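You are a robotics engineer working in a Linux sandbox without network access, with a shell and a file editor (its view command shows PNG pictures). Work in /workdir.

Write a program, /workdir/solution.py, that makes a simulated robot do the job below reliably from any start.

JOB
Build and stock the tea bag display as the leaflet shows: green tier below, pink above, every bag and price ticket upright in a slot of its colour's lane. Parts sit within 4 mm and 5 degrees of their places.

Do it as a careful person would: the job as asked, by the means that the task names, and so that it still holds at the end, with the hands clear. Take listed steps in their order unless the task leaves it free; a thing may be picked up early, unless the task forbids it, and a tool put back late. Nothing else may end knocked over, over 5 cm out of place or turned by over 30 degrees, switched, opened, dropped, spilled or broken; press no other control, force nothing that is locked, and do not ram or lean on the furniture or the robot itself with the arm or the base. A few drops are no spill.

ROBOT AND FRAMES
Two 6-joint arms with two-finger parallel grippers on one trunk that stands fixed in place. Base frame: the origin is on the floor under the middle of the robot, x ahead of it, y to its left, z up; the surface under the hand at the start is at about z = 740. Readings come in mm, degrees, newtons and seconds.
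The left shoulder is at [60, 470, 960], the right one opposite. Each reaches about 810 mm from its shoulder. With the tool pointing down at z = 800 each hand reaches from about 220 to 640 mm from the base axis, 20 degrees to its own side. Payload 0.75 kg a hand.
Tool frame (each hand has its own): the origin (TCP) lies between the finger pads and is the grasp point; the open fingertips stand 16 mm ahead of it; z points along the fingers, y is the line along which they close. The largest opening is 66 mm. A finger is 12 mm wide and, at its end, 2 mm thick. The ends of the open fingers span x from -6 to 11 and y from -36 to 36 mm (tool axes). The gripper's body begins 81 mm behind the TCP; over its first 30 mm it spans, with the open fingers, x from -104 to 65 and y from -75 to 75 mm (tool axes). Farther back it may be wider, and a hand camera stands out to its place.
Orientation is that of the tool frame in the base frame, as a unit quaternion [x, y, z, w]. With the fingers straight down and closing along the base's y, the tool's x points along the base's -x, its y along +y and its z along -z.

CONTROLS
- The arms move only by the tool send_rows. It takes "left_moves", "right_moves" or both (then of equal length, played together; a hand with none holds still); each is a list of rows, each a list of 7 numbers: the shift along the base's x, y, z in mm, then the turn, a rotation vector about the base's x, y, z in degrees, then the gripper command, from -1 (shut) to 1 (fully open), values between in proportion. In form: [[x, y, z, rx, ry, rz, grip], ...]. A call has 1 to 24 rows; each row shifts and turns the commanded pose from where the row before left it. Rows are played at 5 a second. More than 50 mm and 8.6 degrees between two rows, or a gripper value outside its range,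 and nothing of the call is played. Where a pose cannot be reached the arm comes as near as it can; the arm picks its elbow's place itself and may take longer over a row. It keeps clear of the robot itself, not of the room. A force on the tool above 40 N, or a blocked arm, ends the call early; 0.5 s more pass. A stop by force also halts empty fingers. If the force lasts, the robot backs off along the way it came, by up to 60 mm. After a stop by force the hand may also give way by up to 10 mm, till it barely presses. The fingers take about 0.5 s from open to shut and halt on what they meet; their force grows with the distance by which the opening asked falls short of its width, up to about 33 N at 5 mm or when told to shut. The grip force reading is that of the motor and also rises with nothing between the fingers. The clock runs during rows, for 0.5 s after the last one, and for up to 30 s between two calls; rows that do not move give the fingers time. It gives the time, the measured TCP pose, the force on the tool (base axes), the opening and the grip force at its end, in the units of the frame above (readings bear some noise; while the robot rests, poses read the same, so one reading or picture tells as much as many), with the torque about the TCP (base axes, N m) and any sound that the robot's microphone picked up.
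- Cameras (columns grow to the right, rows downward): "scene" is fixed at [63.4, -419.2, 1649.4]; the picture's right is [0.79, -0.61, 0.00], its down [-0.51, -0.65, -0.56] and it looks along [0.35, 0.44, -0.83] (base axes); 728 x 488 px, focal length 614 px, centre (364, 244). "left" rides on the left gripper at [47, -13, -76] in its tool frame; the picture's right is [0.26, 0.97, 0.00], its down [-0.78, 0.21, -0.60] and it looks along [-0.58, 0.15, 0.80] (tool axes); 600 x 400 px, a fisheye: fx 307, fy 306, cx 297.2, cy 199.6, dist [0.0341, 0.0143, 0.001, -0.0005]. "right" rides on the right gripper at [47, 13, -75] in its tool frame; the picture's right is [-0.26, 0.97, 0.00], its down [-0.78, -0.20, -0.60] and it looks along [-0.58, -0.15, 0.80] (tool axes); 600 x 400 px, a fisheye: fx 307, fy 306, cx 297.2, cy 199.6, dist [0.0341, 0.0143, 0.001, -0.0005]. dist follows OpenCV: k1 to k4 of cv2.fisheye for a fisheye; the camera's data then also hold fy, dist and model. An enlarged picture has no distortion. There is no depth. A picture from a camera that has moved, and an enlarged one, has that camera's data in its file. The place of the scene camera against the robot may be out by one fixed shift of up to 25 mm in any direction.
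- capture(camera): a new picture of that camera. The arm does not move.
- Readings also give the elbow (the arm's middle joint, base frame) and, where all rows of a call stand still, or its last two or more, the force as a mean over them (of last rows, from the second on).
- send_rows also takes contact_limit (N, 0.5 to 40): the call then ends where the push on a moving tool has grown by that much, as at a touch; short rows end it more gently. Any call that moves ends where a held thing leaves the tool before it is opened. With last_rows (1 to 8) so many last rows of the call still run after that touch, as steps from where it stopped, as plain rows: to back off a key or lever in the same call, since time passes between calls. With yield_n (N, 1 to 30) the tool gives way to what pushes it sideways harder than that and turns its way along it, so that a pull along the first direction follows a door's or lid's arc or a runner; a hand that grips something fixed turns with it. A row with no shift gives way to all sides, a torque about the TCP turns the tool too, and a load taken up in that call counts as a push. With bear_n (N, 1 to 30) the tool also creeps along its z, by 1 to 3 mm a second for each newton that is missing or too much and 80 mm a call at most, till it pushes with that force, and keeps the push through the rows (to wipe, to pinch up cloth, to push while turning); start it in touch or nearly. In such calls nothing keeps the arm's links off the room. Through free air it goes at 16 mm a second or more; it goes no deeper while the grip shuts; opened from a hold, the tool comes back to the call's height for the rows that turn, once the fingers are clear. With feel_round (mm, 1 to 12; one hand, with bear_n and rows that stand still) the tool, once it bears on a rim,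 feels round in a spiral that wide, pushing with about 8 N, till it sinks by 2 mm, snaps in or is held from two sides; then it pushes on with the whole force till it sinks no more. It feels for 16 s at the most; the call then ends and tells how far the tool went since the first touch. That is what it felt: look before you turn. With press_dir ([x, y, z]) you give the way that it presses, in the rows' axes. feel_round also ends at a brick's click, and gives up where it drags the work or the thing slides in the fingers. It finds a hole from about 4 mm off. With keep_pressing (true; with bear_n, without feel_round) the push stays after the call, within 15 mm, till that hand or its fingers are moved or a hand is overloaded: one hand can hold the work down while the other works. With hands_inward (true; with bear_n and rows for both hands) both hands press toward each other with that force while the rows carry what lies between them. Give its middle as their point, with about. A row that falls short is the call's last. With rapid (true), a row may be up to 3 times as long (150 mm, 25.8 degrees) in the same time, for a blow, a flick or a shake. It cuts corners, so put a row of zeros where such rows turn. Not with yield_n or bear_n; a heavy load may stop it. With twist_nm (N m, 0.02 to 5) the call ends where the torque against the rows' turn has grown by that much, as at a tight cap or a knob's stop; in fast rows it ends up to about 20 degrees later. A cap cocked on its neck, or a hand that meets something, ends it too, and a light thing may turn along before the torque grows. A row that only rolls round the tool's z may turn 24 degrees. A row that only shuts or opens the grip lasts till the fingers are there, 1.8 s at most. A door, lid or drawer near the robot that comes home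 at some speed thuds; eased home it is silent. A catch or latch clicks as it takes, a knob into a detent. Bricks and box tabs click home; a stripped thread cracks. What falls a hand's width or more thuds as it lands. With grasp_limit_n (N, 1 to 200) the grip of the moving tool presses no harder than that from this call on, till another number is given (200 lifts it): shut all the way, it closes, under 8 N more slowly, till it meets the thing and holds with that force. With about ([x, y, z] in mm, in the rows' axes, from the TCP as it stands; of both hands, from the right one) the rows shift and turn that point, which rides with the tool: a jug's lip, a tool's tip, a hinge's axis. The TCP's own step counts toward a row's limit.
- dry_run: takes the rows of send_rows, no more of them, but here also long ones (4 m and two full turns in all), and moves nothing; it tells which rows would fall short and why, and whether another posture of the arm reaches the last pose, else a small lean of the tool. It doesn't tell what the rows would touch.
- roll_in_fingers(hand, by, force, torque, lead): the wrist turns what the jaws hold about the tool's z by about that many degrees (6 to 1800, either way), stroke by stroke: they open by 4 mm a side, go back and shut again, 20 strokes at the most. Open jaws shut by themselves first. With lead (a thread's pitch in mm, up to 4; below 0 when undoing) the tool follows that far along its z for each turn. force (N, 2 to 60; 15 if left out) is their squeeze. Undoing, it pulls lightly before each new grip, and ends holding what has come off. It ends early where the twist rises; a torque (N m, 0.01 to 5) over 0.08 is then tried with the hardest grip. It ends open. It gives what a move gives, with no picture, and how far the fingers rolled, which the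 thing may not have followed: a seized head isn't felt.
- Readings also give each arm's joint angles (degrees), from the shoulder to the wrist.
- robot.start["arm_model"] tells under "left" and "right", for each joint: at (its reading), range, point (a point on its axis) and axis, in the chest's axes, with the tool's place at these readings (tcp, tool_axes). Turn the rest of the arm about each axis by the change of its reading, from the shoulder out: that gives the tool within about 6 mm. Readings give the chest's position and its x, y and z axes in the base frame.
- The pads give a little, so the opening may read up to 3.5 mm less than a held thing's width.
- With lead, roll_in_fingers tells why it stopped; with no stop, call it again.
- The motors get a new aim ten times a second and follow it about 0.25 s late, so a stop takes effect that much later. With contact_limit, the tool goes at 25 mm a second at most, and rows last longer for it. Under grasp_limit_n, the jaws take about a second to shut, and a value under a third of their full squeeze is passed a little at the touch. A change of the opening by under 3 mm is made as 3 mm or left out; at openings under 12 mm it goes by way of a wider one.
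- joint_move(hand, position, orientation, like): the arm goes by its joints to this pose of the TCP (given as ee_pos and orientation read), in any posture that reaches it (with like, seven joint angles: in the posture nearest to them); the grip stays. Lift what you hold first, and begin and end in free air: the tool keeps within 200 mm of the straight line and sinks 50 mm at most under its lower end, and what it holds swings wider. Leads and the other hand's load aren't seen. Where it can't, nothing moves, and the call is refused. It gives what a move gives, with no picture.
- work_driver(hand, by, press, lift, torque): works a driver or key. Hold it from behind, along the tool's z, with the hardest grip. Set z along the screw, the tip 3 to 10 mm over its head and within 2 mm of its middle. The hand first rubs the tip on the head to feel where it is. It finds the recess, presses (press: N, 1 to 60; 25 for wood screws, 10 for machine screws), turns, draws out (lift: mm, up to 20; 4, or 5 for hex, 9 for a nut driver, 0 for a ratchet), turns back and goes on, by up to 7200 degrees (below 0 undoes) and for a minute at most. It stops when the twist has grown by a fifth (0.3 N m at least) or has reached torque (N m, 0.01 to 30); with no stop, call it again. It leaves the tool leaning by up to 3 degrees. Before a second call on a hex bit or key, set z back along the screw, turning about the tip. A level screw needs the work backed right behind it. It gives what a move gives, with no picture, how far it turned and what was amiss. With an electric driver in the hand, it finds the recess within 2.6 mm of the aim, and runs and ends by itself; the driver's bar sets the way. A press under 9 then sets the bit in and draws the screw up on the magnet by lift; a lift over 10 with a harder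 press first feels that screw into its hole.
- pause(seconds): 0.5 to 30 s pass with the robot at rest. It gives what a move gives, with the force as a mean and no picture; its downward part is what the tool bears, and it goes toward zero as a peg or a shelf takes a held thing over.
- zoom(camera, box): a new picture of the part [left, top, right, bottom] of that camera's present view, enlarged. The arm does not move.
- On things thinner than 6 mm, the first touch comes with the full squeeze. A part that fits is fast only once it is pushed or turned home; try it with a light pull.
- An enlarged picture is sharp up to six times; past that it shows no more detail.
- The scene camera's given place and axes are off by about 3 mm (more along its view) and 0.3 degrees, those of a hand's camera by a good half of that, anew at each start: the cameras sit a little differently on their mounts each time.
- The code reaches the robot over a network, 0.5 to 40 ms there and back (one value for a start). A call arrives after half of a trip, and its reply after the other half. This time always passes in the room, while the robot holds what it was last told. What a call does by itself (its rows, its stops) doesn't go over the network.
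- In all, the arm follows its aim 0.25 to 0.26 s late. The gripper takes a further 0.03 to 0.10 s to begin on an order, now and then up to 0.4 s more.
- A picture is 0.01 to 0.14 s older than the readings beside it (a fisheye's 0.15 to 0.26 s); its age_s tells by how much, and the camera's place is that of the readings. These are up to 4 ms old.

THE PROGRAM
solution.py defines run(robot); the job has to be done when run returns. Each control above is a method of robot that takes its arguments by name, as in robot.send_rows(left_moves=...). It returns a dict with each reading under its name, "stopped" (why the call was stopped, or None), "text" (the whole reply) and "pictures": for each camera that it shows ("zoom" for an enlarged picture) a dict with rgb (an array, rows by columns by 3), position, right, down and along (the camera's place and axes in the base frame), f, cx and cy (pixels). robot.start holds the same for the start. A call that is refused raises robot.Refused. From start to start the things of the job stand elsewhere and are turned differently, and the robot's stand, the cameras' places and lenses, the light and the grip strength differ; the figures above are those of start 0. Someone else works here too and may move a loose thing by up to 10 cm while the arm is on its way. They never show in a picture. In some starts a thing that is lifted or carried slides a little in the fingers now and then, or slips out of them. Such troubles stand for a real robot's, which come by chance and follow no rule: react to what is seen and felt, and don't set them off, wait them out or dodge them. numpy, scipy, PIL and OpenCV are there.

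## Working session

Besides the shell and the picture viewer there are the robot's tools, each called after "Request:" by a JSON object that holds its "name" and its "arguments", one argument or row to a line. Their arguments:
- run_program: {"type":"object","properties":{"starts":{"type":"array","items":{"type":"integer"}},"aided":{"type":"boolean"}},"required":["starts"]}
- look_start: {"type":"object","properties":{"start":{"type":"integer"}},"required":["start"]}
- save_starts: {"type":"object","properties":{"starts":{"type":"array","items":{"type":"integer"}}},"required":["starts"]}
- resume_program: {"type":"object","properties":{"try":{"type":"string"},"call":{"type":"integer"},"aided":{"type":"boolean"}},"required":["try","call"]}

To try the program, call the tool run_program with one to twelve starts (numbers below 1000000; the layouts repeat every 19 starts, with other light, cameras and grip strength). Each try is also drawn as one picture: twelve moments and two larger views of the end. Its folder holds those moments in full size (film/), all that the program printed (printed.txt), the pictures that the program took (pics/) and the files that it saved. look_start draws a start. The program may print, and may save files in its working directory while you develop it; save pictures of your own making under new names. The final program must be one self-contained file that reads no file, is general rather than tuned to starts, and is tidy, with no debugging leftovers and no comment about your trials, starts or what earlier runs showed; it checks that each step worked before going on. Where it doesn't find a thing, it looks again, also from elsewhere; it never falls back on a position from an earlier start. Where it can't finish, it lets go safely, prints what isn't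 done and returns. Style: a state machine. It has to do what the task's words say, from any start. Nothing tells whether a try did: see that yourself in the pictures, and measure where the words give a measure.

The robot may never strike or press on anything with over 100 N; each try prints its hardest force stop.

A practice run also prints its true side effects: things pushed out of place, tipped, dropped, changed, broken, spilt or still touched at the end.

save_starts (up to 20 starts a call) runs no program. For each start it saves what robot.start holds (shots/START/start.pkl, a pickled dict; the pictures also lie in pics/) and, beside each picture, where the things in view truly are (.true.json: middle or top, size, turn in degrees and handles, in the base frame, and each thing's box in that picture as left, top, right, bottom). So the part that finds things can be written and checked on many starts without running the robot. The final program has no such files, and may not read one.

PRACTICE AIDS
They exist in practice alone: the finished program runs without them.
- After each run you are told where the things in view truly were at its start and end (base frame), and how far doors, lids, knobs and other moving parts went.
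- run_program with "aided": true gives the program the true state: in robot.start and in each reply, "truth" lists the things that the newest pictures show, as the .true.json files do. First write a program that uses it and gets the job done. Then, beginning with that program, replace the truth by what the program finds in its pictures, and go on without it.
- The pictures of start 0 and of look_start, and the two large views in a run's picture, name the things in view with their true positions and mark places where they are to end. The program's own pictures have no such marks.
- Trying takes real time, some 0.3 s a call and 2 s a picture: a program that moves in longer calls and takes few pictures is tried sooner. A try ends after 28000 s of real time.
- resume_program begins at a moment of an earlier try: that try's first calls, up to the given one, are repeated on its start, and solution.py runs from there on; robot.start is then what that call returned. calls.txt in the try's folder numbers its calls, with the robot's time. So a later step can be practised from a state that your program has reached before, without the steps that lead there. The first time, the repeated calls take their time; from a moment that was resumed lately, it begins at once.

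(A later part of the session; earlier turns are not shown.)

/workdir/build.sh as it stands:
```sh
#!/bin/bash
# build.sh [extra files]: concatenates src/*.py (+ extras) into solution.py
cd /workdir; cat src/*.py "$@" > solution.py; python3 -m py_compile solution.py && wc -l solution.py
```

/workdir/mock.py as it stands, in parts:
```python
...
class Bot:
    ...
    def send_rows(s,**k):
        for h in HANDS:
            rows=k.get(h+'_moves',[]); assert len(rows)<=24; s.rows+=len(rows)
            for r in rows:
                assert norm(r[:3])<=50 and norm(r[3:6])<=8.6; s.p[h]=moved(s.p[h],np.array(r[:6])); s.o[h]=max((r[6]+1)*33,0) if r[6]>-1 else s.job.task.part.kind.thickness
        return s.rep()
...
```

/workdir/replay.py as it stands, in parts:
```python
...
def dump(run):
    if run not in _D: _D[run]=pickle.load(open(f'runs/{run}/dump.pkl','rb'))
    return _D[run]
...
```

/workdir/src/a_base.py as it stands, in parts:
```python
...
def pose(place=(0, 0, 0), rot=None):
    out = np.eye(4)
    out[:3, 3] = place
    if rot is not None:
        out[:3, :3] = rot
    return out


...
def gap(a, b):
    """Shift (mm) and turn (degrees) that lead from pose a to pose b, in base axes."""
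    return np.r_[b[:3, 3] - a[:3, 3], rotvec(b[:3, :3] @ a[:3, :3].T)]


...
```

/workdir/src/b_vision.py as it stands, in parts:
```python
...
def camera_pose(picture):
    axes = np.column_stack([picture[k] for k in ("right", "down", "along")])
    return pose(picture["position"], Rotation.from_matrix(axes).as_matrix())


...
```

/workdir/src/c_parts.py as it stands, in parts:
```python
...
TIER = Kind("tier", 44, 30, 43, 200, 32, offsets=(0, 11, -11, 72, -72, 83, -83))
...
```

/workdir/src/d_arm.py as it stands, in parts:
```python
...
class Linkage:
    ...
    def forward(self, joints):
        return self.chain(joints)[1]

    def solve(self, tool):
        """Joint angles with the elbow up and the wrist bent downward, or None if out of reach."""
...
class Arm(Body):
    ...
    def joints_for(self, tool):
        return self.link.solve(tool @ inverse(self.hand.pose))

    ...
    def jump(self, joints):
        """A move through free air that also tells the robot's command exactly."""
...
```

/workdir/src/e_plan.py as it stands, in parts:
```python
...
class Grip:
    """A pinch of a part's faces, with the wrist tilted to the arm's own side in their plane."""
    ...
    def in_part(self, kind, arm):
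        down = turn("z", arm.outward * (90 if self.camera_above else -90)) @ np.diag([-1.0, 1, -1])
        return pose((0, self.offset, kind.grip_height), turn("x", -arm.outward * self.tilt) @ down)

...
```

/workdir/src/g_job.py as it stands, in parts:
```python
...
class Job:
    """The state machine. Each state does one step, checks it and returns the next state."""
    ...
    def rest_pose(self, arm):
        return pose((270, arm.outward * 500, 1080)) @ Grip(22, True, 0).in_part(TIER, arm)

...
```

```bash
cd /workdir && sed -n '/^TASK/,$p' runs/010_start0/log.txt | cut -c1-230 | head -130
```

```text
TASK right pink tier from [368.   36.5 740. ] to [514.   24.5 740. ] Grip(tilt=34, camera_above=True, offset=-11) cost 6.0 t=42.5
   move c25 r by [ -79.4  544.5 -227.7] off [-0.8  1.7  1.2  0.1  0.4 -0.1] f [-4.2 -7.2  2.5] o 42.8 
   look 10 c26 0.1s hand [-1.5 -1.9 -4.7 -0.4 -0.4  0.1] all [249 327] part [240 314] seat [369.4  37.2 740.    0.    0.   -1.3] 
  grasp c26
   move c27 r by [3.9 1.1 3.6] off [-3.6  0.4 -2.6 -0.2  0.3  0.1] f [-4.6 -4.9  1.6] o 42.8 
   move c28 r by [ 3.6 -0.4  2.5] off [ 2.4 -0.9  0.7 -0.2 -0.1  0.3] f [ 0.7  1.7 -2.5] o 42.8 
   move c29 r by [-2.4  0.9 -0.8] off [ 2.9  0.4  0.4  0.3 -0.5 -0.3] f [ 6.1  5.  -2.6] o 42.8 
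   move c30 r by [-2.9 -0.4 -0.4] off [ 0.1 -0.2 -0.6  0.1  0.3 -0.1] f [ 4.3  4.2 -2.1] o 42.8 
   move c31 r by [ -0.1   0.2 -31.5] off [-1.4  0.9 -0.1 -0.   0.6 -0.4] f [-4.  -5.2  3.8] o 42.8 
   move c32 r by [ 1.4 -1.  -0. ] off [ 1.1  1.   0.7  0.5 -0.2  0.1] f [ 4.   5.4 -2.8] o 42.8 
   move c33 r by [-1.1 -1.  -0.7] off [-1.1 -1.8 -2.  -0.1  0.2  0.1] f [ 1.4  1.3 -3.7] o 42.8 
   move c34 r by [1.1 1.8 1.9] off [-1.  -1.9 -2.  -0.6 -0.1  0. ] f [-0.1 -1.1 -3.8] o 42.8 
   opening 29.9 32.5
  lift c35
   move c36 r by [-0.  0. 32.] off [-0.1 -1.1 -4.5 -0.3  0.2 -0.1] f [ 3.4  4.9 -6.1] o 29.9 
   look 11 c37 0.1s hand [-0.7 -0.7  0.5 -0.  -0.1 -0.1] all [198 255] part [190 246] inhand [ 0.   1.4  2.1  0.8  0.3 -0. ] sd [0.2 0.7 0.7] 
   move c39 r by [ -97.5 -523.5  313.3] off [-1.3  2.   2.2 -0.6 -1.2 -0. ] f [ 5.6 -1.   2.4] o 29.9 
TASK left green tier from [543.4  51.  740. ] to [368.   27.5 740. ] Grip(tilt=22, camera_above=True, offset=0) cost 3.5 t=71.5
   move c41 l by [ 278.2 -445.8 -307.5] off [ 1.8  1.  -1.3  0.3 -0.1  0. ] f [-8.7  5.3  1.4] o 42.8 
   look 12 c42 0.1s hand [-2.  -2.   2.2 -0.  -0.1 -0. ] all [198 226] part [198 226] seat [543.   51.3 740.    0.    0.    1.8] 
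  grasp c42
   move c43 l by [-0.1  1.3 -0.9] off [-0.4 -1.8 -0.5 -0.   0.  -0.2] f [10.2 -7.7 -0.5] o 42.8 
   move c44 l by [0.4 1.8 0.5] off [-0.5  1.5 -6.9  0.1  0.3  0.3] f [ 14.9 -12.   -3.2] o 42.8 
   move c45 l by [ 0.5 -1.6  6.9] off [ 0.5  0.4 -0.6  0.1  0.2  0.2] f [ 3.2 -1.5 -3.9] o 42.8 
   move c46 l by [ -0.5  -0.4 -31.4] off [ 0.4 -0.2  1.   0.1  0.   0.3] f [ 2.4 -0.6  3.1] o 42.8 
   move c47 l by [-0.4  0.2 -0.9] off [-0.7  0.2 -1.8  0.1 -0.1 -0.3] f [ 7.7 -7.  -2.9] o 42.8 
   move c48 l by [ 0.7 -0.2  1.8] off [-0.  -0.1 -2.3 -0.2 -0.1 -0.1] f [ 5.4 -4.2  1. ] o 42.8 
   move c49 l by [0.  0.1 2.3] off [-0.5  0.1  1.2 -0.2  0.  -0.1] f [-0.3  0.2 -3.7] o 42.8 
   opening 29.9 32.7
  lift c50
   move c51 l by [-0. -0. 32.] off [-0.9 -0.1 -5.1  0.3  0.5 -0. ] f [-1.6  0.8 -5.7] o 29.9 
   look 13 c52 0.1s hand [-1.2  0.2 -0.1  0.   0.1 -0.1] all [ 96 154] part [ 96 154] inhand [ 0.  -0.4 -2.2  0.1 -0.   0.1] sd [0.3 0.7 0.7] 
  carry c52
   move c53 l by [-172.4  -24.3  -17. ] off [ 0.7  0.2 -0.   0.   0.   0. ] f [ 7.  -6.9 -5.9] o 29.9 
  align c53
   look 14 c54 0.1s hand [-0.9 -0.1 -0.2  0.  -0.  -0. ] all [117 173] part [117 173] inhand [ 0.  -0.4 -2.2  0.2  0.   0.1] sd [0.2 0.7 0.7] 
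   move c55 l by [ 0.1 -0.2 -4.5] off [-2.1  2.2 -3.3  0.3  0.  -0.2] f [ 1.4 -1.1 -0.5] o 29.9 
   move c56 l by [ 2.1 -2.2  3.3] off [-1.6  2.6 -3.1  0.4  0.3  0.1] f [-5.2  6.8 -0.2] o 29.9 
   move c57 l by [ 1.6 -2.6  3.1] off [ 1.  -0.5  2.4 -0.3 -0.1  0.1] f [ 0.9 -3.  -6.2] o 29.9 
   move c58 l by [-1.   0.5 -2.4] off [-0.5 -1.4  1.1 -0.2 -0.1  0. ] f [-3.6  6.3 -0.2] o 29.9 
  insert c58
   move c59 l by [ 0.5  1.4 -6.8] off [-1.1  0.8 -0.8  0.5  0.3  0.1] f [-1.6 -0.1  5.3] o 29.9 
  release c59
   move c61 l by [ 0.  0. 32.] off [ 0.5 -1.8  2.8 -0.4  0.1 -0.2] f [ 0.2 -0.4 -4.1] o 42.8 
  verify c61
   look 15 c62 0.1s hand [ 0.1  0.1  1.4 -0.  -0.2 -0.1] all [189 243] part [189 243] seat [-1.5  0.8 -0.   0.   0.  -0. ] 
  carry c62
   move c63 l by [-97.2 473.2 303. ] off [-2.8  1.   3.6  1.  -0.6  0.6] f [ 4.9 -0.1  3.3] o 42.8 
   move c65 r by [ 244.6  510.1 -334.3] off [-0.1  3.3  3.4  0.4 -0.2  0. ] f [ 0.4 -0.1  2. ] o 29.9 
  align c65
   look 16 c66 0.1s hand [-0.7 -0.5 -1.5 -0.1 -0.1 -0. ] all [241 352] part [195 254] inhand [0.  1.4 2.1 0.7 0.4 0. ] sd [0.2 0.7 0.7] BAD green tier[46 98]
   move c67 r by [ 0.8 -2.9 -6.9] off [ 0.7  1.6  1.6  0.3 -0.2  0.2] f [-12.8  -9.    1.1] o 29.9 
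   move c68 r by [-0.7 -1.6 -1.6] off [ 1.4  0.5  1.2 -0.  -0.3 -0.1] f [ 2.1  2.7 -2.8] o 29.9 
   move c69 r by [-1.4 -0.4 -1.2] off [-0.2 -2.8 -2.5 -0.2  0.3  0.1] f [10.2  9.5 -3.6] o 29.9 
   move c70 r by [0.2 2.8 2.5] off [ 1.6 -1.8 -0.9 -0.1  0.  -0. ] f [-12.9  -9.6   0.9] o 29.9 
   look 17 c71 0.1s hand [-1.1 -0.8 -1.   0.  -0.1 -0. ] all [214 309] part [193 243] inhand [0.  1.4 2.1 0.7 0.4 0. ] sd [0.2 0.7 0.7] BAD green tier[21 66]
   move c72 r by [-0.5  2.6  1.8] off [-0.6 -0.2 -1.1 -0.1  0.2 -0.2] f [-7.  -5.3  0.6] o 29.9 
   move c73 r by [0.6 0.2 1.1] off [-0.1 -0.   0.2 -0.   0.2  0.1] f [ 4.7  2.2 -5.3] o 29.9 
  insert c73
   move c74 r by [ 0.1  0.  -5.9] off [ 1.3  0.5  3.4  0.2 -0.4 -0.1] f [1.4 1.4 2.4] o 29.9 
  release c74
   move c76 r by [-0. -0. 32.] off [-2.5 -0.7 -6.2 -0.6  0.6  0.3] f [-0.4 -1.1 -4.9] o 42.8 
  verify c76
   look 18 c77 0.2s hand [-1.  -0.5 -1.6 -0.1 -0.1  0. ] all [232 422] part [168 226] seat [-0.6 -0.5  0.   0.   0.  -0.2] BAD green tier[ 64 196]
TASK right red tea bag from [ 315.  -194.1  746. ] to [391.9 111.3 762. ] Grip(tilt=34, camera_above=True, offset=0) cost 4.7 t=129.9
   move c79 r by [-198.6 -207.3   66.2] off [ 1.8  1.9  5.6  0.3 -0.9  0. ] f [ 5.4  4.5 -2.2] o 27.9 
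   look 19 c80 0.1s hand [ 0.4  0.2 -1.6  0.2 -0.2  0. ] all [357 380] part [46 46] seat [-0.4 -0.1 -0.   0.  -0.1 -0. ] 
  grasp c80
   move c81 r by [-1.1 -1.7 -4.2] off [ 2.3 -0.8  2.   0.3 -0.5 -0.2] f [-0.8 -1.2  1.6] o 27.9 
   move c82 r by [-2.3  0.8 -2. ] off [ 0.2  0.8  0.7  0.1 -0.4 -0.2] f [ 0.  -1.9  1.5] o 27.9 
   move c83 r by [ -0.2  -0.8 -32.7] off [ 0.3  0.7 -1.5  0.2  0.1  0.1] f [0.6 1.4 2.6] o 27.9 
   move c84 r by [-0.3 -0.6  1.5] off [ 0.5 -0.9 -0.2  0.1 -0.  -0.3] f [ 6.1  2.1 -3.9] o 27.9 
   move c85 r by [-0.5  0.9  0.2] off [-1.  -1.7 -1.  -0.3  0.2  0.1] f [-3.3 -2.4  0.7] o 27.9 
   move c86 r by [1.  1.7 1. ] off [-2.  -0.3 -0.8 -0.3  0.   0.5] f [-4.2 -3.3  1.4] o 27.9 
   opening 7.5 22.1
  lift c87
   move c88 r by [ 0.  0. 32.] off [-1.7 -2.1  0.1 -0.2 -0.  -0.2] f [-0.2 -0.4 -4.7] o 7.5 
   look 20 c89 0.1s hand [-0.7 -0.4 -0.6 -0.  -0.  -0.1] all [330 351] part [24 34] inhand [-0.2  0.6  2.2  0.3  0.1  0. ] sd [0.5 1.2 0.7] 
  carry c89
   move c90 r by [ 80.4 306.3  13.6] off [ 0.1 -0.3  1.9  0.1  0.2  0.1] f [ -8.8 -13.   -0.6] o 7.5 
  align c90
   look 21 c91 0.1s hand [-0.9 -0.2 -2.3  0.1 -0.  -0. ] all [359 425] part [20 27] inhand [-0.2  0.7  2.4  0.3  0.1  0. ] sd [0.5 1.1 0.6] BAD caddy[ 4 20]
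   move c92 r by [ 0.5  0.6 -5. ] off [-0.5 -1.4 -3.4 -0.2  0.3 -0.3] f [4.  4.2 1.6] o 7.5 
   move c93 r by [0.5 1.4 3.3] off [-0.6 -0.6 -0.5 -0.3 -0.3  0.2] f [ -7.3 -10.5  -0.4] o 7.5 
   move c94 r by [0.6 0.6 0.5] off [-2.3  0.6 -0.   0.   0.4  0.3] f [-7.4 -9.5  0.1] o 7.5 
   move c95 r by [ 2.3 -0.6 -0. ] off [-1.3  1.7  1.9  0.3  0.3 -0. ] f [3.1 2.7 0.4] o 7.5 
  insert c95
   move c96 r by [  1.3  -1.7 -13.9] off [ 0.8 -0.5 -0.6 -0.1  0.2 -0. ] f [1.7 3.4 2.7] o 7.5 
   move c97 r by [ -0.8   0.5 -13.2] off [ 1.4  0.3  3.8 -0.1 -0.1 -0.3] f [3.8 3.6 5.3] o 7.5 
  release c97
   move c99 r by [-0. -0. 32.] off [ 0.3 -0.8 -7.6 -0.6  0.   0. ] f [ 3.1  3.7 -2.6] o 28.6 
  verify c99
   look 22 c100 0.1s hand [-1.  -0.5 -1.5 -0.  -0.1  0.1] all [331 382] part [27 35] seat [ 1.6  0.1  0.2 -0.   0.8 -0.1] 
TASK right yellow tea bag from [ 500.8 -195.3  746. ] to [391.8  27.7 762. ] Grip(tilt=15, camera_above=True, offset=0) cost 2.6 t=164.3
   move c101 r by [ 109.1 -303.1   -4.5] off [ 1.1  0.7 -0.3  0.3  0.2 -0.4] f [ 9.1  4.5 -1.9] o 28.6 
   look 23 c102 0.1s hand [-0.1 -0.1 -1.8  0.1 -0.1 -0. ] all [431 464] part [39 39] seat [ 0.3 -0.2  0.   0.   0.1  0. ] 
  grasp c102
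   move c103 r by [-1.6 -1.   1. ] off [-0.8 -0.9  0.  -0.  -0.1  0. ] f [10.5  4.3 -2. ] o 28.6 
   move c104 r by [  0.8   0.9 -32.1] off [ 1.5  0.8  1.3  0.1 -0.5 -0.1] f [1.  1.  2.3] o 28.6 
   move c105 r by [-1.3 -0.6 -1.5] off [-1.1  0.2 -0.9 -0.   0.  -0. ] f [-1.6 -0.4  1.6] o 28.6 
   move c106 r by [ 1.1 -0.2  0.9] off [-2.6 -1.4 -2.3 -0.3  0.7 -0. ] f [-7.5 -3.9  0.1] o 28.6 
   move c107 r by [2.6 1.5 2.3] off [-1.2 -0.5 -0.9 -0.1  0.4  0.3] f [ 2.6  0.3 -3.5] o 28.6 
   opening 7.5 19.2
  lift c108
   move c109 r by [ 0.  0. 32.] off [-1.6 -1.5  0.  -0.1 -0.2 -0. ] f [ 1.2 -0.1 -5. ] o 7.5 
   look 24 c110 0.1s hand [-0.7 -0.5 -1.1  0.1 -0.1  0. ] all [405 474] part [34 45] inhand [-0.1 -0.5 -1.9 -0.3  0.1 -0. ] sd [0.5 1.1 0.6] 
  carry c110
   move c111 r by [-105.8  225.3   14.6] off [ 1.3  2.1  2.3  0.6 -0.4  0.2] f [-7.2 -8.6 -0.3] o 7.5 
  align c111
   look 25 c112 0.1s hand [-0.6 -0.6 -1.6 -0.1 -0.1 -0. ] all [348 400] part [17 29] inhand [-0.1 -0.4 -1.9 -0.3  0.1 -0. ] sd [0.5 1.1 0.6] BAD caddy[15 29] yellow tea bag[17 29]
   move c113 r by [-0.3 -1.1 -6.5] off [ 2.2  0.7  2.5  0.4 -0.1 -0.2] f [-0.7 -1.2  2.2] o 7.5 
   move c114 r by [-2.2 -0.7 -2.5] off [-1.  -0.1  1.4 -0.1  0.2 -0.2] f [-0.3 -0.7 -1.3] o 7.5 
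   move c115 r by [ 1.   0.2 -1.4] off [-0.1  1.2  0.5  0.2 -0.1 -0.2] f [-1.9 -2.2  1.5] o 7.5 
   move c116 r by [ 0.1 -1.2 -0.5] off [-2.1 -2.3 -4.5 -0.5  0.4  0.3] f [-0.1  0.8  0. ] o 7.5 
  insert c116
   move c117 r by [ 2.1  2.3 -7.5] off [-0.1 -0.3 -0.1 -0.4  0.   0.1] f [-5.8 -6.9  0.3] o 7.5 
   move c118 r by [  0.1   0.4 -13.6] off [ 1.4  1.7  4.1  0.1 -0.2  0.1] f [0.4 0.9 3.4] o 7.5 
Traceback (most recent call last):
  File "solution.py", line 1573, in run
    try: job.run()
         ~~~~~~~^^
  File "solution.py", line 1291, in run
    state = state()
  File "solution.py", line 1565, in g
    r=f(s,*a,**k)
  File "solution.py", line 1477, in insert
    raise Trouble(f"the {part} did not go in")
<run_path>.Trouble: the yellow tea bag did not go in

left [-0.12  0.18 -0.67 -0.19 -0.43  2.59  1.12 -1.44 -1.06  0.17 -0.9  -0.28] [ 0.6 -0.2  0.4  0.   0.3  0.3] [[ 0.   -0.37 -0.25 -0.22 -0.14  0.46]
```

View /workdir/runs/010_start0/film.png

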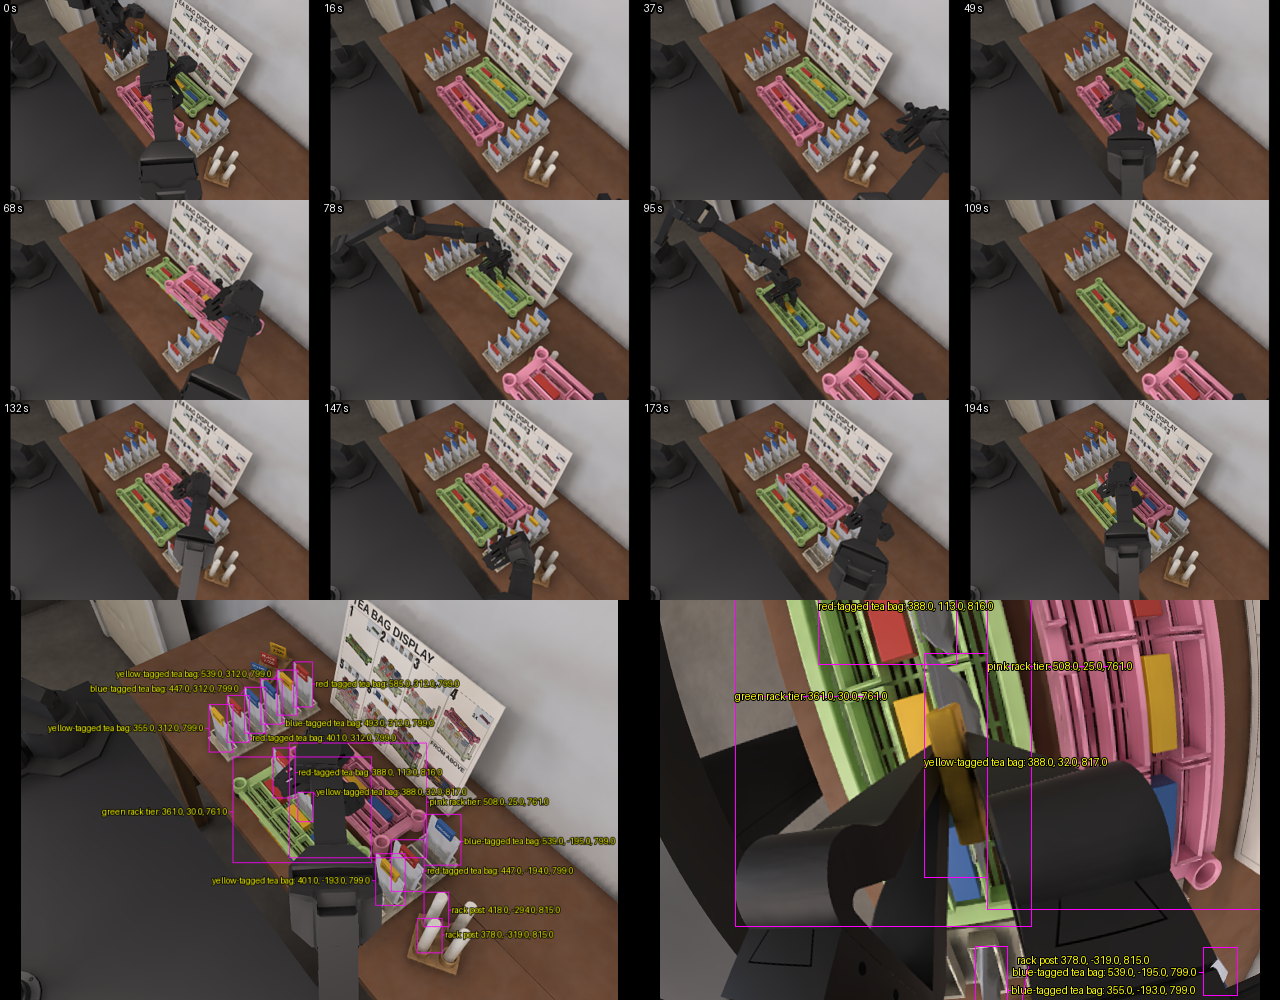

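```bash
cd /workdir && sed -n 79,84p runs/010_start0/calls.txt | cut -c1-400; cat > /tmp/t.py <<'E'
from replay import *
D=dump('010_start0')
np.set_printoptions(precision=2,formatter={'float':lambda x:f'{x:5.2f}'})
prev={}
for m in D['moves'][-42:]:
    p=prev.get(m['side']); prev[m['side']]=m
    if p is None: continue
    print(m['side'][0],'want',np.clip(m['goal']-m['q0'],-9.99,9.99),'dcmd',np.clip(m['cmd']-p['cmd'],-9.99,9.99),'got',np.clip(m['q']-m['q0'],-9.99,9.99),'cmd-q',m['cmd']-m['q'],'creep',m['q0']-p['q'] if np.abs(m['q0']-p['q']).max()>.005 else '')
E
./py /tmp/t.py
```

```text
79 135.2 s send_rows
80 135.2 s capture
81 136.7 s send_rows
82 138.0 s send_rows
83 139.9 s send_rows
84 141.0 s send_rows
l want [ 0.00 -3.54 -0.56 -1.80  3.80  2.36] dcmd [ 0.00 -5.08 -1.74 -1.99  4.44  3.21] got [-0.05 -3.62 -0.93 -1.37  4.10  1.97] cmd-q [-0.30 -1.94 -1.10 -0.41 -0.01  0.81] creep [-0.00 -0.00  0.04  0.20 -0.03 -0.07]
l want [-9.99 -9.99  9.99 -0.80  9.99 -9.99] dcmd [-9.99 -9.99  9.99 -0.76  9.99 -9.99] got [-9.99 -9.99  9.99 -1.35  9.99 -9.99] cmd-q [-0.15 -0.61 -0.09  0.17 -0.00 -0.15] creep [ 0.12 -0.04  0.19  0.01 -0.18 -0.10]
r want [-0.26  0.62  0.01  0.16 -0.07 -0.40] dcmd [-0.63  0.17  0.00  0.23 -0.68 -0.77] got [-0.24  0.80 -0.55  0.33  0.04 -0.59] cmd-q [-0.40 -1.09 -0.55  0.29 -0.35 -0.33] creep [ 0.03 -0.45  1.09  0.07 -0.60 -0.37]
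r want [-0.03 -0.18  0.56 -0.17 -0.12  0.20] dcmd [-0.03 -1.12  0.87 -0.38 -0.12  0.63] got [-0.01 -0.13  0.23 -0.46 -0.19  0.46] cmd-q [-0.43 -2.08  0.09  0.37 -0.27 -0.15] creep 
r want [-0.02 -0.05  0.33  0.30  0.07 -0.26] dcmd [-0.02 -0.05  0.33  0.22  0.60 -0.43] got [-0.23 -0.09  0.82  0.42  0.17 -0.57] cmd-q [-0.21 -2.04 -0.40  0.17  0.16 -0.01] creep 
r want [ 0.21  0.04 -0.49 -0.13 -0.09  0.31] dcmd [ 0.45  1.09 -0.90  0.08 -0.53  0.18] got [-0.01  0.17 -0.60 -0.12  0.01  0.17] cmd-q [ 0.24 -1.12 -0.70  0.36 -0.38 -0.00] creep 
r want [ 0.20  0.35 -1.06 -0.22  0.60  0.55] dcmd [ 0.23 -0.02  0.17  0.00  0.38  0.11] got [ 0.21  0.41 -0.98 -0.17  0.60  0.73] cmd-q [ 0.24 -1.05 -0.78  0.32  0.16 -0.18] creep [ 0.03 -0.50  1.22  0.23 -0.76 -0.44]
r want [-0.01 -0.06 -0.08 -0.05 -0.00 -0.18] dcmd [ 0.00 -1.05 -0.08 -0.05  0.00 -0.01] got [-0.04  0.07 -0.40 -0.06  0.35 -0.07] cmd-q [ 0.27 -2.17 -0.46  0.32 -0.19 -0.12] creep 
r want [ 0.03  0.47  0.24  0.19 -0.79 -0.43] dcmd [-0.01  1.65  0.39  0.04 -0.99 -0.43] got [ 0.04  0.11  0.34  0.07 -1.02 -0.43] cmd-q [ 0.22 -0.64 -0.42  0.29 -0.15 -0.11] creep 
r want [ 0.00 -3.06 -0.14 -1.09  2.76  1.95] dcmd [ 0.00 -4.44 -0.38 -1.16  3.39  2.27] got [ 0.10 -2.48 -0.32 -1.29  3.19  2.05] cmd-q [ 0.14 -2.75 -0.29  0.53 -0.27 -0.28] creep [-0.02  0.16 -0.18 -0.10  0.31  0.39]
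r want [-6.81 -9.99  9.99  9.99 -9.99 -9.99] dcmd [-7.14 -9.99  9.99  9.99 -9.99 -9.99] got [-6.57 -9.99  9.99  9.99 -9.99 -9.99] cmd-q [-0.46 -1.23  0.08  0.46 -0.14 -0.48] creep [ 0.02 -0.23  0.12  0.23 -0.49 -0.03]
r want [-0.16  0.62 -0.03 -0.45  0.36  0.74] dcmd [-0.22  1.24  0.14  0.02 -0.02  0.30] got [-0.46  0.34 -0.03 -0.23  0.21  0.36] cmd-q [-0.16 -0.27 -0.17  0.30 -0.08  0.10] creep [-0.05 -0.06  0.41  0.40 -0.28 -0.63]
r want [ 0.30  0.28  0.00 -0.22  0.15  0.38] dcmd [ 0.69  0.28  0.00 -0.22  0.15  0.38] got [ 0.49  0.10  0.12  0.03 -0.29  0.30] cmd-q [ 0.05 -0.10 -0.29  0.05  0.36  0.18] creep 
r want [-0.18  5.28  1.34  7.50 -3.32 -9.36] dcmd [-0.39  5.28  1.76  7.91 -3.81 -9.99] got [-0.25  5.69  1.25  8.18 -3.27 -9.99] cmd-q [-0.10 -0.51  0.22 -0.21 -0.19  0.26] creep 
r want [ 0.08 -0.41  0.11 -0.60 -0.09  0.68] dcmd [ 0.23 -1.49  0.11 -0.34 -0.09  0.59] got [-0.10 -0.43  0.26 -0.22 -0.19  0.34] cmd-q [ 0.23 -1.56  0.06 -0.32 -0.09  0.52] creep 
r want [ 0.18  0.03 -0.16 -0.37  0.10  0.33] dcmd [ 0.18  1.09 -0.33 -0.37  0.50  0.33] got [ 0.07  0.01  0.02 -0.77  0.19  0.47] cmd-q [ 0.34 -0.48 -0.29  0.08  0.22  0.38] creep 
r want [ 0.11  0.02 -0.18  0.41 -0.10 -0.14] dcmd [ 0.11  0.02 -0.18  0.39 -0.41 -0.60] got [ 0.29 -0.01 -0.04 -0.02 -0.04 -0.03] cmd-q [ 0.15 -0.45 -0.42  0.49 -0.14 -0.19] creep 
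r want [-0.00 -5.13 -1.44 -7.79  3.77  9.46] dcmd [ 0.00 -6.13 -1.51 -8.00  3.96  9.99] got [-0.02 -5.61 -0.88 -7.97  3.56  9.75] cmd-q [ 0.10 -1.08 -1.04  0.26  0.43  0.09] creep [ 0.07  0.11 -0.02  0.21 -0.18  0.15]
r want [ 9.99  9.99 -9.99 -9.99  9.99  9.99] dcmd [ 9.99  9.99 -9.99 -9.99  9.99  9.99] got [ 9.99  9.99 -9.99 -9.99  9.99  9.99] cmd-q [ 0.26 -0.87 -0.71  0.01 -0.05  0.16] creep [-0.02 -0.03  0.31  0.26 -0.25 -0.34]
r want [ 0.09  0.44  0.06 -0.28 -0.55 -0.01] dcmd [ 0.16 -0.01  1.67 -0.23 -1.32 -0.00] got [ 0.05  0.33  0.87 -0.12 -0.97  0.10] cmd-q [ 0.30 -0.76 -0.97 -0.15  0.28  0.31] creep [ 0.06 -0.45  1.06  0.06 -0.68 -0.25]
r want [ 0.04  0.12 -0.81 -0.14  0.41 -0.11] dcmd [ 0.04  0.12 -0.55 -0.14  0.16 -0.61] got [ 0.12  0.01 -0.60 -0.47  0.42 -0.23] cmd-q [ 0.22 -0.66 -0.92  0.18  0.03 -0.07] creep 
r want [-0.09  0.11 -0.20  0.33 -0.01  0.12] dcmd [-0.40  0.11 -0.20  0.62  0.22  0.34] got [-0.01  0.13 -0.23  0.75  0.28 -0.03] cmd-q [-0.18 -0.68 -0.89  0.04 -0.03  0.30] creep 
r want [-0.08 -0.02  0.02 -0.41 -0.30  0.15] dcmd [-0.08 -0.92  0.36 -0.28 -0.30  0.15] got [ 0.02  0.01 -0.28 -0.10 -0.18  0.32] cmd-q [-0.28 -1.61 -0.26 -0.14 -0.15  0.13] creep 
r want [-0.10  0.62  1.38  0.17 -1.71 -1.01] dcmd [-0.10  1.55  1.38  0.37 -1.71 -1.20] got [-0.22  0.84  1.02  0.21 -1.35 -0.96] cmd-q [-0.16 -0.90  0.11  0.02 -0.51 -0.12] creep 
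r want [ 0.12  0.64  1.37  0.54 -2.08 -1.00] dcmd [ 0.49  0.86  1.01  0.58 -1.72 -0.94] got [ 0.10  0.67  0.52  0.02 -1.38 -0.26] cmd-q [ 0.24 -0.71  0.60  0.58 -0.85 -0.81] creep 
r want [ 0.00 -1.74 -2.81 -1.26  4.20  2.16] dcmd [ 0.00 -2.53 -3.98 -1.85  4.94  2.81] got [ 0.03 -1.06 -2.91 -1.62  4.14  2.19] cmd-q [ 0.22 -2.30 -0.80  0.22  0.08  0.10] creep [-0.02  0.11  0.34  0.13 -0.14 -0.29]
r want [-9.99 -9.99  9.99 -6.76  6.24 -9.99] dcmd [-9.99 -9.99  9.99 -6.74  5.75 -9.99] got [-9.99 -9.99  9.99 -6.43  6.28 -9.99] cmd-q [-0.18 -2.13  0.09 -0.12  0.04 -0.28] creep [ 0.05 -0.43  0.95  0.02 -0.48 -0.27]
r want [ 0.07 -0.36  0.37 -0.29  0.08 -0.26] dcmd [ 0.44 -0.58  0.83 -0.38 -0.23 -0.34] got [ 0.05 -0.60  0.78 -0.33 -0.12 -0.37] cmd-q [ 0.25 -1.88 -0.32 -0.08  0.25 -0.17] creep [-0.03 -0.22  0.46 -0.09 -0.32 -0.07]
r want [ 0.03  2.88  1.56  0.75 -4.24 -1.31] dcmd [ 0.00  4.22  1.59  0.90 -4.64 -1.31] got [ 0.10  2.79  1.47  0.60 -4.56 -1.14] cmd-q [ 0.14 -0.45 -0.20  0.22  0.17 -0.34] creep 
r want [-0.08  0.15  0.05  0.20  0.30 -0.19] dcmd [-0.40  0.15  0.05  0.20  0.38 -0.19] got [ 0.01  0.08  0.38  0.23  0.03 -0.17] cmd-q [-0.26 -0.38 -0.53  0.18  0.51 -0.36] creep 
r want [-0.08  0.08 -0.34 -0.03  0.27 -0.02] dcmd [-0.08  0.08 -0.55 -0.29  0.27 -0.02] got [-0.11  0.21 -0.14 -0.06  0.71  0.10] cmd-q [-0.23 -0.51 -0.95 -0.05  0.06 -0.49] creep 
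r want [ 0.03 -0.12 -0.21  0.04 -0.45 -0.13] dcmd [ 0.51 -1.50 -0.21  0.27 -0.35 -0.13] got [ 0.01 -0.00 -0.27  0.05 -0.04 -0.39] cmd-q [ 0.26 -2.01 -0.89  0.17 -0.24 -0.22] creep 
r want [ 0.00 -2.61 -2.01 -0.73  4.45  1.45] dcmd [-0.00 -2.97 -1.93 -0.57  4.50  1.33] got [ 0.01 -3.06 -1.25 -0.90  4.04  1.43] cmd-q [ 0.27 -1.55 -1.67  0.13  0.53  0.13] creep [-0.02 -0.35  0.11  0.37 -0.31 -0.45]
r want [ 9.99  9.99 -9.99 -5.75  8.21  9.99] dcmd [ 9.99  9.99 -9.99 -5.71  7.06  9.99] got [ 9.99  9.99 -9.99 -5.63  7.93  9.99] cmd-q [ 0.27 -0.62 -0.98  0.01  0.05  0.44] creep [-0.03 -0.22  0.50  0.04 -0.40 -0.17]
r want [-0.06  0.53  0.20  0.07 -0.10  0.11] dcmd [-0.52  0.18  1.34  0.16 -0.55  0.10] got [-0.25  0.60 -0.35  0.25  0.01  0.13] cmd-q [-0.05 -0.70 -0.04 -0.01 -0.07  0.42] creep [ 0.05 -0.34  0.75 -0.07 -0.44 -0.01]
r want [ 0.18 -0.07  0.54 -0.17 -0.12 -0.02] dcmd [ 0.50 -1.07  0.39 -0.16 -0.12  0.00] got [ 0.23 -0.16  0.42 -0.14  0.25  0.35] cmd-q [ 0.22 -1.61 -0.07 -0.02 -0.44  0.07] creep 
r want [-0.05  0.10  0.11 -0.04 -0.37 -0.36] dcmd [-0.32  1.01  0.11 -0.04 -0.37 -0.66] got [ 0.01  0.08  0.09  0.01 -0.62 -0.17] cmd-q [-0.11 -0.68 -0.05 -0.07 -0.19 -0.41] creep 
r want [-0.06  0.02  0.01 -0.05  0.25 -0.19] dcmd [-0.06  0.02  0.01 -0.05  0.95 -0.19] got [-0.05  0.03  0.77  0.01  0.20 -0.53] cmd-q [-0.12 -0.69 -0.81 -0.13  0.56 -0.08] creep 
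r want [-0.01  0.58  0.48  0.06 -1.76  0.01] dcmd [ 0.00  0.58  0.84  0.19 -2.50  0.00] got [ 0.05  0.82 -0.02 -0.22 -1.14  0.11] cmd-q [-0.17 -0.94  0.06  0.28 -0.80 -0.19] creep 
r want [-0.06  0.53  1.73  0.43 -2.58 -0.48] dcmd [-0.01  0.77  1.23  0.15 -1.97 -0.37] got [-0.03  0.71  0.59  0.24 -1.84 -0.40] cmd-q [-0.15 -0.88  0.70  0.19 -0.93 -0.16] creep 
```

```bash
cd /workdir && ls runs/006_start0 runs/005_start0 runs/007_start7 | head -40; cat exp1.py; cat t_fr3.py | head -40
```

```text
runs/005_start0:
calls.txt
film
film.png
log.pkl
pics
printed.txt
solution.py

runs/006_start0:
calls.txt
err.pkl
film
film.png
log.pkl
pics
printed.txt
solution.py

runs/007_start7:
calls.txt
film
film.png
log.pkl
pics
printed.txt
solution.py

import pickle
D=np.diag([-1.,1,-1])
def run(robot):
    st=robot.start; log=[]; rng=np.random.default_rng(1)
    L={h:Linkage(st,h) for h in HANDS}
    rd=lambda r,h: pose(r[h+'_ee_pos'],Rotation.from_quat(r[h+'_orientation']).as_matrix())
    cmd={h:rd(st,h) for h in HANDS}
    def go(h,T,still=1,tag='',speed=35):
        d=gap(cmd[h],T); n=int(max(np.ceil(norm(d[:3])/speed),np.ceil(norm(d[3:])/7.5),1))
        rows=[[*(d/n),1]]*n+[[0,0,0,0,0,0,1]]*still
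        for i in range(0,len(rows),24): r=robot.send_rows(**{h+'_moves':rows[i:i+24]})
        cmd[h]=T
        extra=[l for l in r['text'].split('\n') if not l.startswith(('left','right','chest','time'))]
        if extra or r['stopped']: print(extra,r['stopped'])
        log.append(dict(h=h,tag=tag,cmd=T,n=len(rows),r={k:v for k,v in r.items() if k not in('pictures','truth')}))
        return r
    def cap(c):
        log[-1]['pic']=robot.capture(camera=c)['pictures'][c]
    park={'left':pose([250,560,1120],D),'right':pose([250,-560,1120],D)}
    for h in HANDS: go(h,park[h])
    cap('scene'); T=st['truth']; c=np.array(T[1]['centre'])
    p=log[-1]['pic']; d=(c+T[0]['centre'])/2-p['position']; z=d@p['along']
    u=np.array([p['cx']+p['f']*(d@p['right'])/z,p['cy']+p['f']*(d@p['down'])/z]); hh=190*p['f']/z
    log[-1]['zoom']=robot.zoom(camera='scene',box=[int(max(u[0]-1.49*hh,0)),int(max(u[1]-hh,0)),int(min(u[0]+1.49*hh,728)),int(min(u[1]+hh,488))])['pictures']['zoom']
    for h in HANDS:
        s=L[h].sign; k=0
        go(h,pose([330,-s*200,1000],D))
        while k<22:
            yaw=rng.choice([-90,0,90])+rng.uniform(-15,15)
            R=turn('x',s*rng.uniform(0,35))@turn('y',rng.uniform(-10,15))@turn('z',yaw)@D
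            look=R@np.array([-.4,0,.9]); P=np.array([c[0]+rng.uniform(-40,100),c[1]+rng.uniform(-60,60),780])
            z=rng.uniform(900,1000); P=P+look/look[2]*(z-780)
            if look[2]>-0.6 or P[0]>480 or abs(P[1]-c[1])>150: continue
            G=pose(P,R); q=L[h].solve(G)
            if q is None or L[h].stretch(G)>595 or (abs(q)[[3,5]]>160).any() or q[4]>120 or q[4]<25: continue
            go(h,G,tag='rand'); cap(h); k+=1
            if k%6==0:
                go(h,G,tag='wait')
                for a in (0,1,2):
                    for step in (2,2,2,2,-2,-2,-2,-2,-2,-2,-2,-2,2,2,2,2): go(h,shifted(cmd[h],np.eye(3)[a]*step*1.5),0,'small%d'%a)
                cap(h)
        go(h,pose([330,-s*200,1000],D)); go(h,park[h])
    pickle.dump((log,{k:v for k,v in st.items()}),open('log.pkl','wb'))
from dev import *
exec(src())
np.set_printoptions(suppress=True,linewidth=200)
for f in sys.argv[1:]:
  log,st=pickle.load(open(f,'rb'))
  for h in HANDS:
    L=Linkage(st,h); E=[e for e in log if e['h']==h]
    rd=lambda r: pose(r[h+'_ee_pos'],Rotation.from_quat(r[h+'_orientation']).as_matrix())
    S=[]
    for a,e in zip(E,E[1:]):
        T=rd(e['r']); q=L.solve(T); q0=L.solve(rd(a['r']))
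        if q is None or q0 is None or max(L.stretch(e['cmd']),L.stretch(a['cmd']))>585: continue
        d=gap(a['cmd'],e['cmd']); path=[moved(a['cmd'],d*t) for t in np.linspace(0,1,8 if norm(d[:3])>10 else 2)[1:]]
        qs=[L.solve(p) for p in path]
        if any(x is None for x in qs): continue
        el,wr,_,ax=L.chain(q); piv=np.array([L.shoulder,L.shoulder,el,wr,wr,wr])
        J=np.vstack([np.cross(ax,T[:3,3]-piv).T*np.pi/180,ax.T])
        g=lambda v:(np.cross(v,-UP)@ax.T)
        G=np.array([g(unit(el-L.shoulder))*[0,1,0,0,0,0],g(unit(wr-el))*[0,1,1,0,0,0],g(T[:3,2]),g(T[:3,0])])
        S.append((q0,np.array(qs),q,J,G,T,e['tag']))
    def res(x):
        out=[]; c=np.zeros((4,6)); c[0,1],c[1,1],c[1,2],c[2,1],c[2,2],c[2,3],c[2,4],c[3,3],c[3,4],c[3,5]=x[12:22]
        for q0,qs,q,J,G,T,tag in S:
            off=np.linalg.solve(J,np.r_[x[:3],T[:3,:3]@x[3:6]])+(c*G).sum(0); p=q0
            for qc in qs: p=np.clip(p,qc+off-x[6:12],qc+off+x[6:12])
            out.append(J@(p-q)*[1,1,1,3,3,3]*(1 if tag=='rand' else .6))
        return np.concatenate(out+[x[12:]*.3])
    s=least_squares(res,np.r_[np.zeros(6),np.ones(6)*.3,np.zeros(10)],loss='soft_l1',f_scale=.5)
    r=s.fun[:-10].reshape(-1,6); big=np.array([t[-1]=='rand' for t in S])
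    print(h,'off',s.x[:6].round(1),'play',s.x[6:12].round(2),'sag',s.x[12:].round(2),'\n   rms big',(r[big].std(0)/[1,1,1,3,3,3]).round(2),'small',(r[~big].std(0)/.6/[1,1,1,3,3,3]).round(2))
```

```bash
cd /workdir && cat > exp3.py <<'E'

import pickle
def run(robot):
    job=Job(robot); arm=job.arms[1]; log=[]; L=arm.nominal
    def rec(tag,r): log.append(dict(tag=tag,cmd=arm.command.copy(),r={k:v for k,v in r.items() if k not in('pictures','truth')},cam={k:camera_pose(p) for k,p in r.get('pictures',{}).items()}))
    for a in job.arms: a.jump(a.joints_for(job.rest_pose(a)))
    for spot,tilt in (((390,-50,900),22),((480,-200,900),22)):
        T=pose(spot)@Grip(tilt,True,0).in_part(TIER,arm); arm.jump(L.solve(T))
        rec('cap',robot.capture(camera='right'))
        z=[[0]*6+[1]]
        for n in (1,1,3): rec('still',robot.send_rows(right_moves=z*n))
        rec('cap',robot.capture(camera='right'))
        rec('pause',robot.pause(seconds=2)); rec('cap',robot.capture(camera='right'))
        q=L.solve(arm.command)
        for j in range(6):
            for s in [1]*4+[-1]*7+[1]*3:
                q[j]+=s*(0.4 if j in(1,2) else .3); T=L.forward(q); d=gap(arm.command,T); arm.command=T
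                rec(f'j{j}',robot.send_rows(right_moves=[[*map(float,d),1]]+z))
            rec('cap',robot.capture(camera='right'))
    pickle.dump((log,{k:v for k,v in robot.start.items()}),open('log.pkl','wb'))
E
./build.sh exp3.py
```

```text
1522 solution.py
```

Request:
{"name": "run_program", "arguments": {
  "starts": [0]
}}

```text
start 0: the program ran to its end; ended at 172 s after 198 calls; force stops 0; side effects: none; picture: runs/011_start0/film.png
truly, at the start (base frame, mm): green rack tier middle [539.0, 53.0, 761.0], turned -88.0 degrees; pink rack tier middle [365.0, 39.0, 761.0], turned -91.0 degrees; yellow-tagged tea bag middle [355.0, 312.0, 799.0], turned -90.0 degrees; red-tagged tea bag middle [401.0, 312.0, 799.0], turned -90.0 degrees; blue-tagged tea bag middle [447.0, 312.0, 799.0], turned -90.0 degrees; blue-tagged tea bag middle [493.0, 312.0, 799.0], turned -90.0 degrees; yellow-tagged tea bag middle [539.0, 312.0, 799.0], turned -90.0 degrees; red-tagged tea bag middle [585.0, 312.0, 799.0], turned -90.0 degrees; red-tagged tea bag middle [310.0, -192.0, 799.0], turned -91.0 degrees; blue-tagged tea bag middle [356.0, -193.0, 799.0], turned -91.0 degrees; yellow-tagged tea bag middle [402.0, -193.0, 799.0], turned -91.0 degrees; red-tagged tea bag middle [448.0, -194.0, 799.0], turned -91.0 degrees; yellow-tagged tea bag middle [494.0, -195.0, 799.0], turned -91.0 degrees; blue-tagged tea bag middle [540.0, -195.0, 799.0], turned -91.0 degrees; rack post middle [378.0, -319.0, 815.0], turned -58.0 degrees; rack post middle [418.0, -294.0, 815.0], turned -58.0 degrees
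truly, at the end (base frame, mm): green rack tier middle [539.0, 53.0, 761.0], turned -88.0 degrees; pink rack tier middle [365.0, 39.0, 761.0], turned -91.0 degrees; yellow-tagged tea bag middle [355.0, 312.0, 799.0], turned -90.0 degrees; red-tagged tea bag middle [401.0, 312.0, 799.0], turned -90.0 degrees; blue-tagged tea bag middle [447.0, 312.0, 799.0], turned -90.0 degrees; blue-tagged tea bag middle [493.0, 312.0, 799.0], turned -90.0 degrees; yellow-tagged tea bag middle [539.0, 312.0, 799.0], turned -90.0 degrees; red-tagged tea bag middle [585.0, 312.0, 799.0], turned -90.0 degrees; red-tagged tea bag middle [310.0, -192.0, 799.0], turned -91.0 degrees; blue-tagged tea bag middle [356.0, -193.0, 799.0], turned -91.0 degrees; yellow-tagged tea bag middle [402.0, -193.0, 799.0], turned -91.0 degrees; red-tagged tea bag middle [448.0, -194.0, 799.0], turned -91.0 degrees; yellow-tagged tea bag middle [494.0, -195.0, 799.0], turned -91.0 degrees; blue-tagged tea bag middle [540.0, -195.0, 799.0], turned -91.0 degrees; rack post middle [378.0, -319.0, 815.0], turned -58.0 degrees; rack post middle [418.0, -294.0, 815.0], turned -58.0 degrees
```

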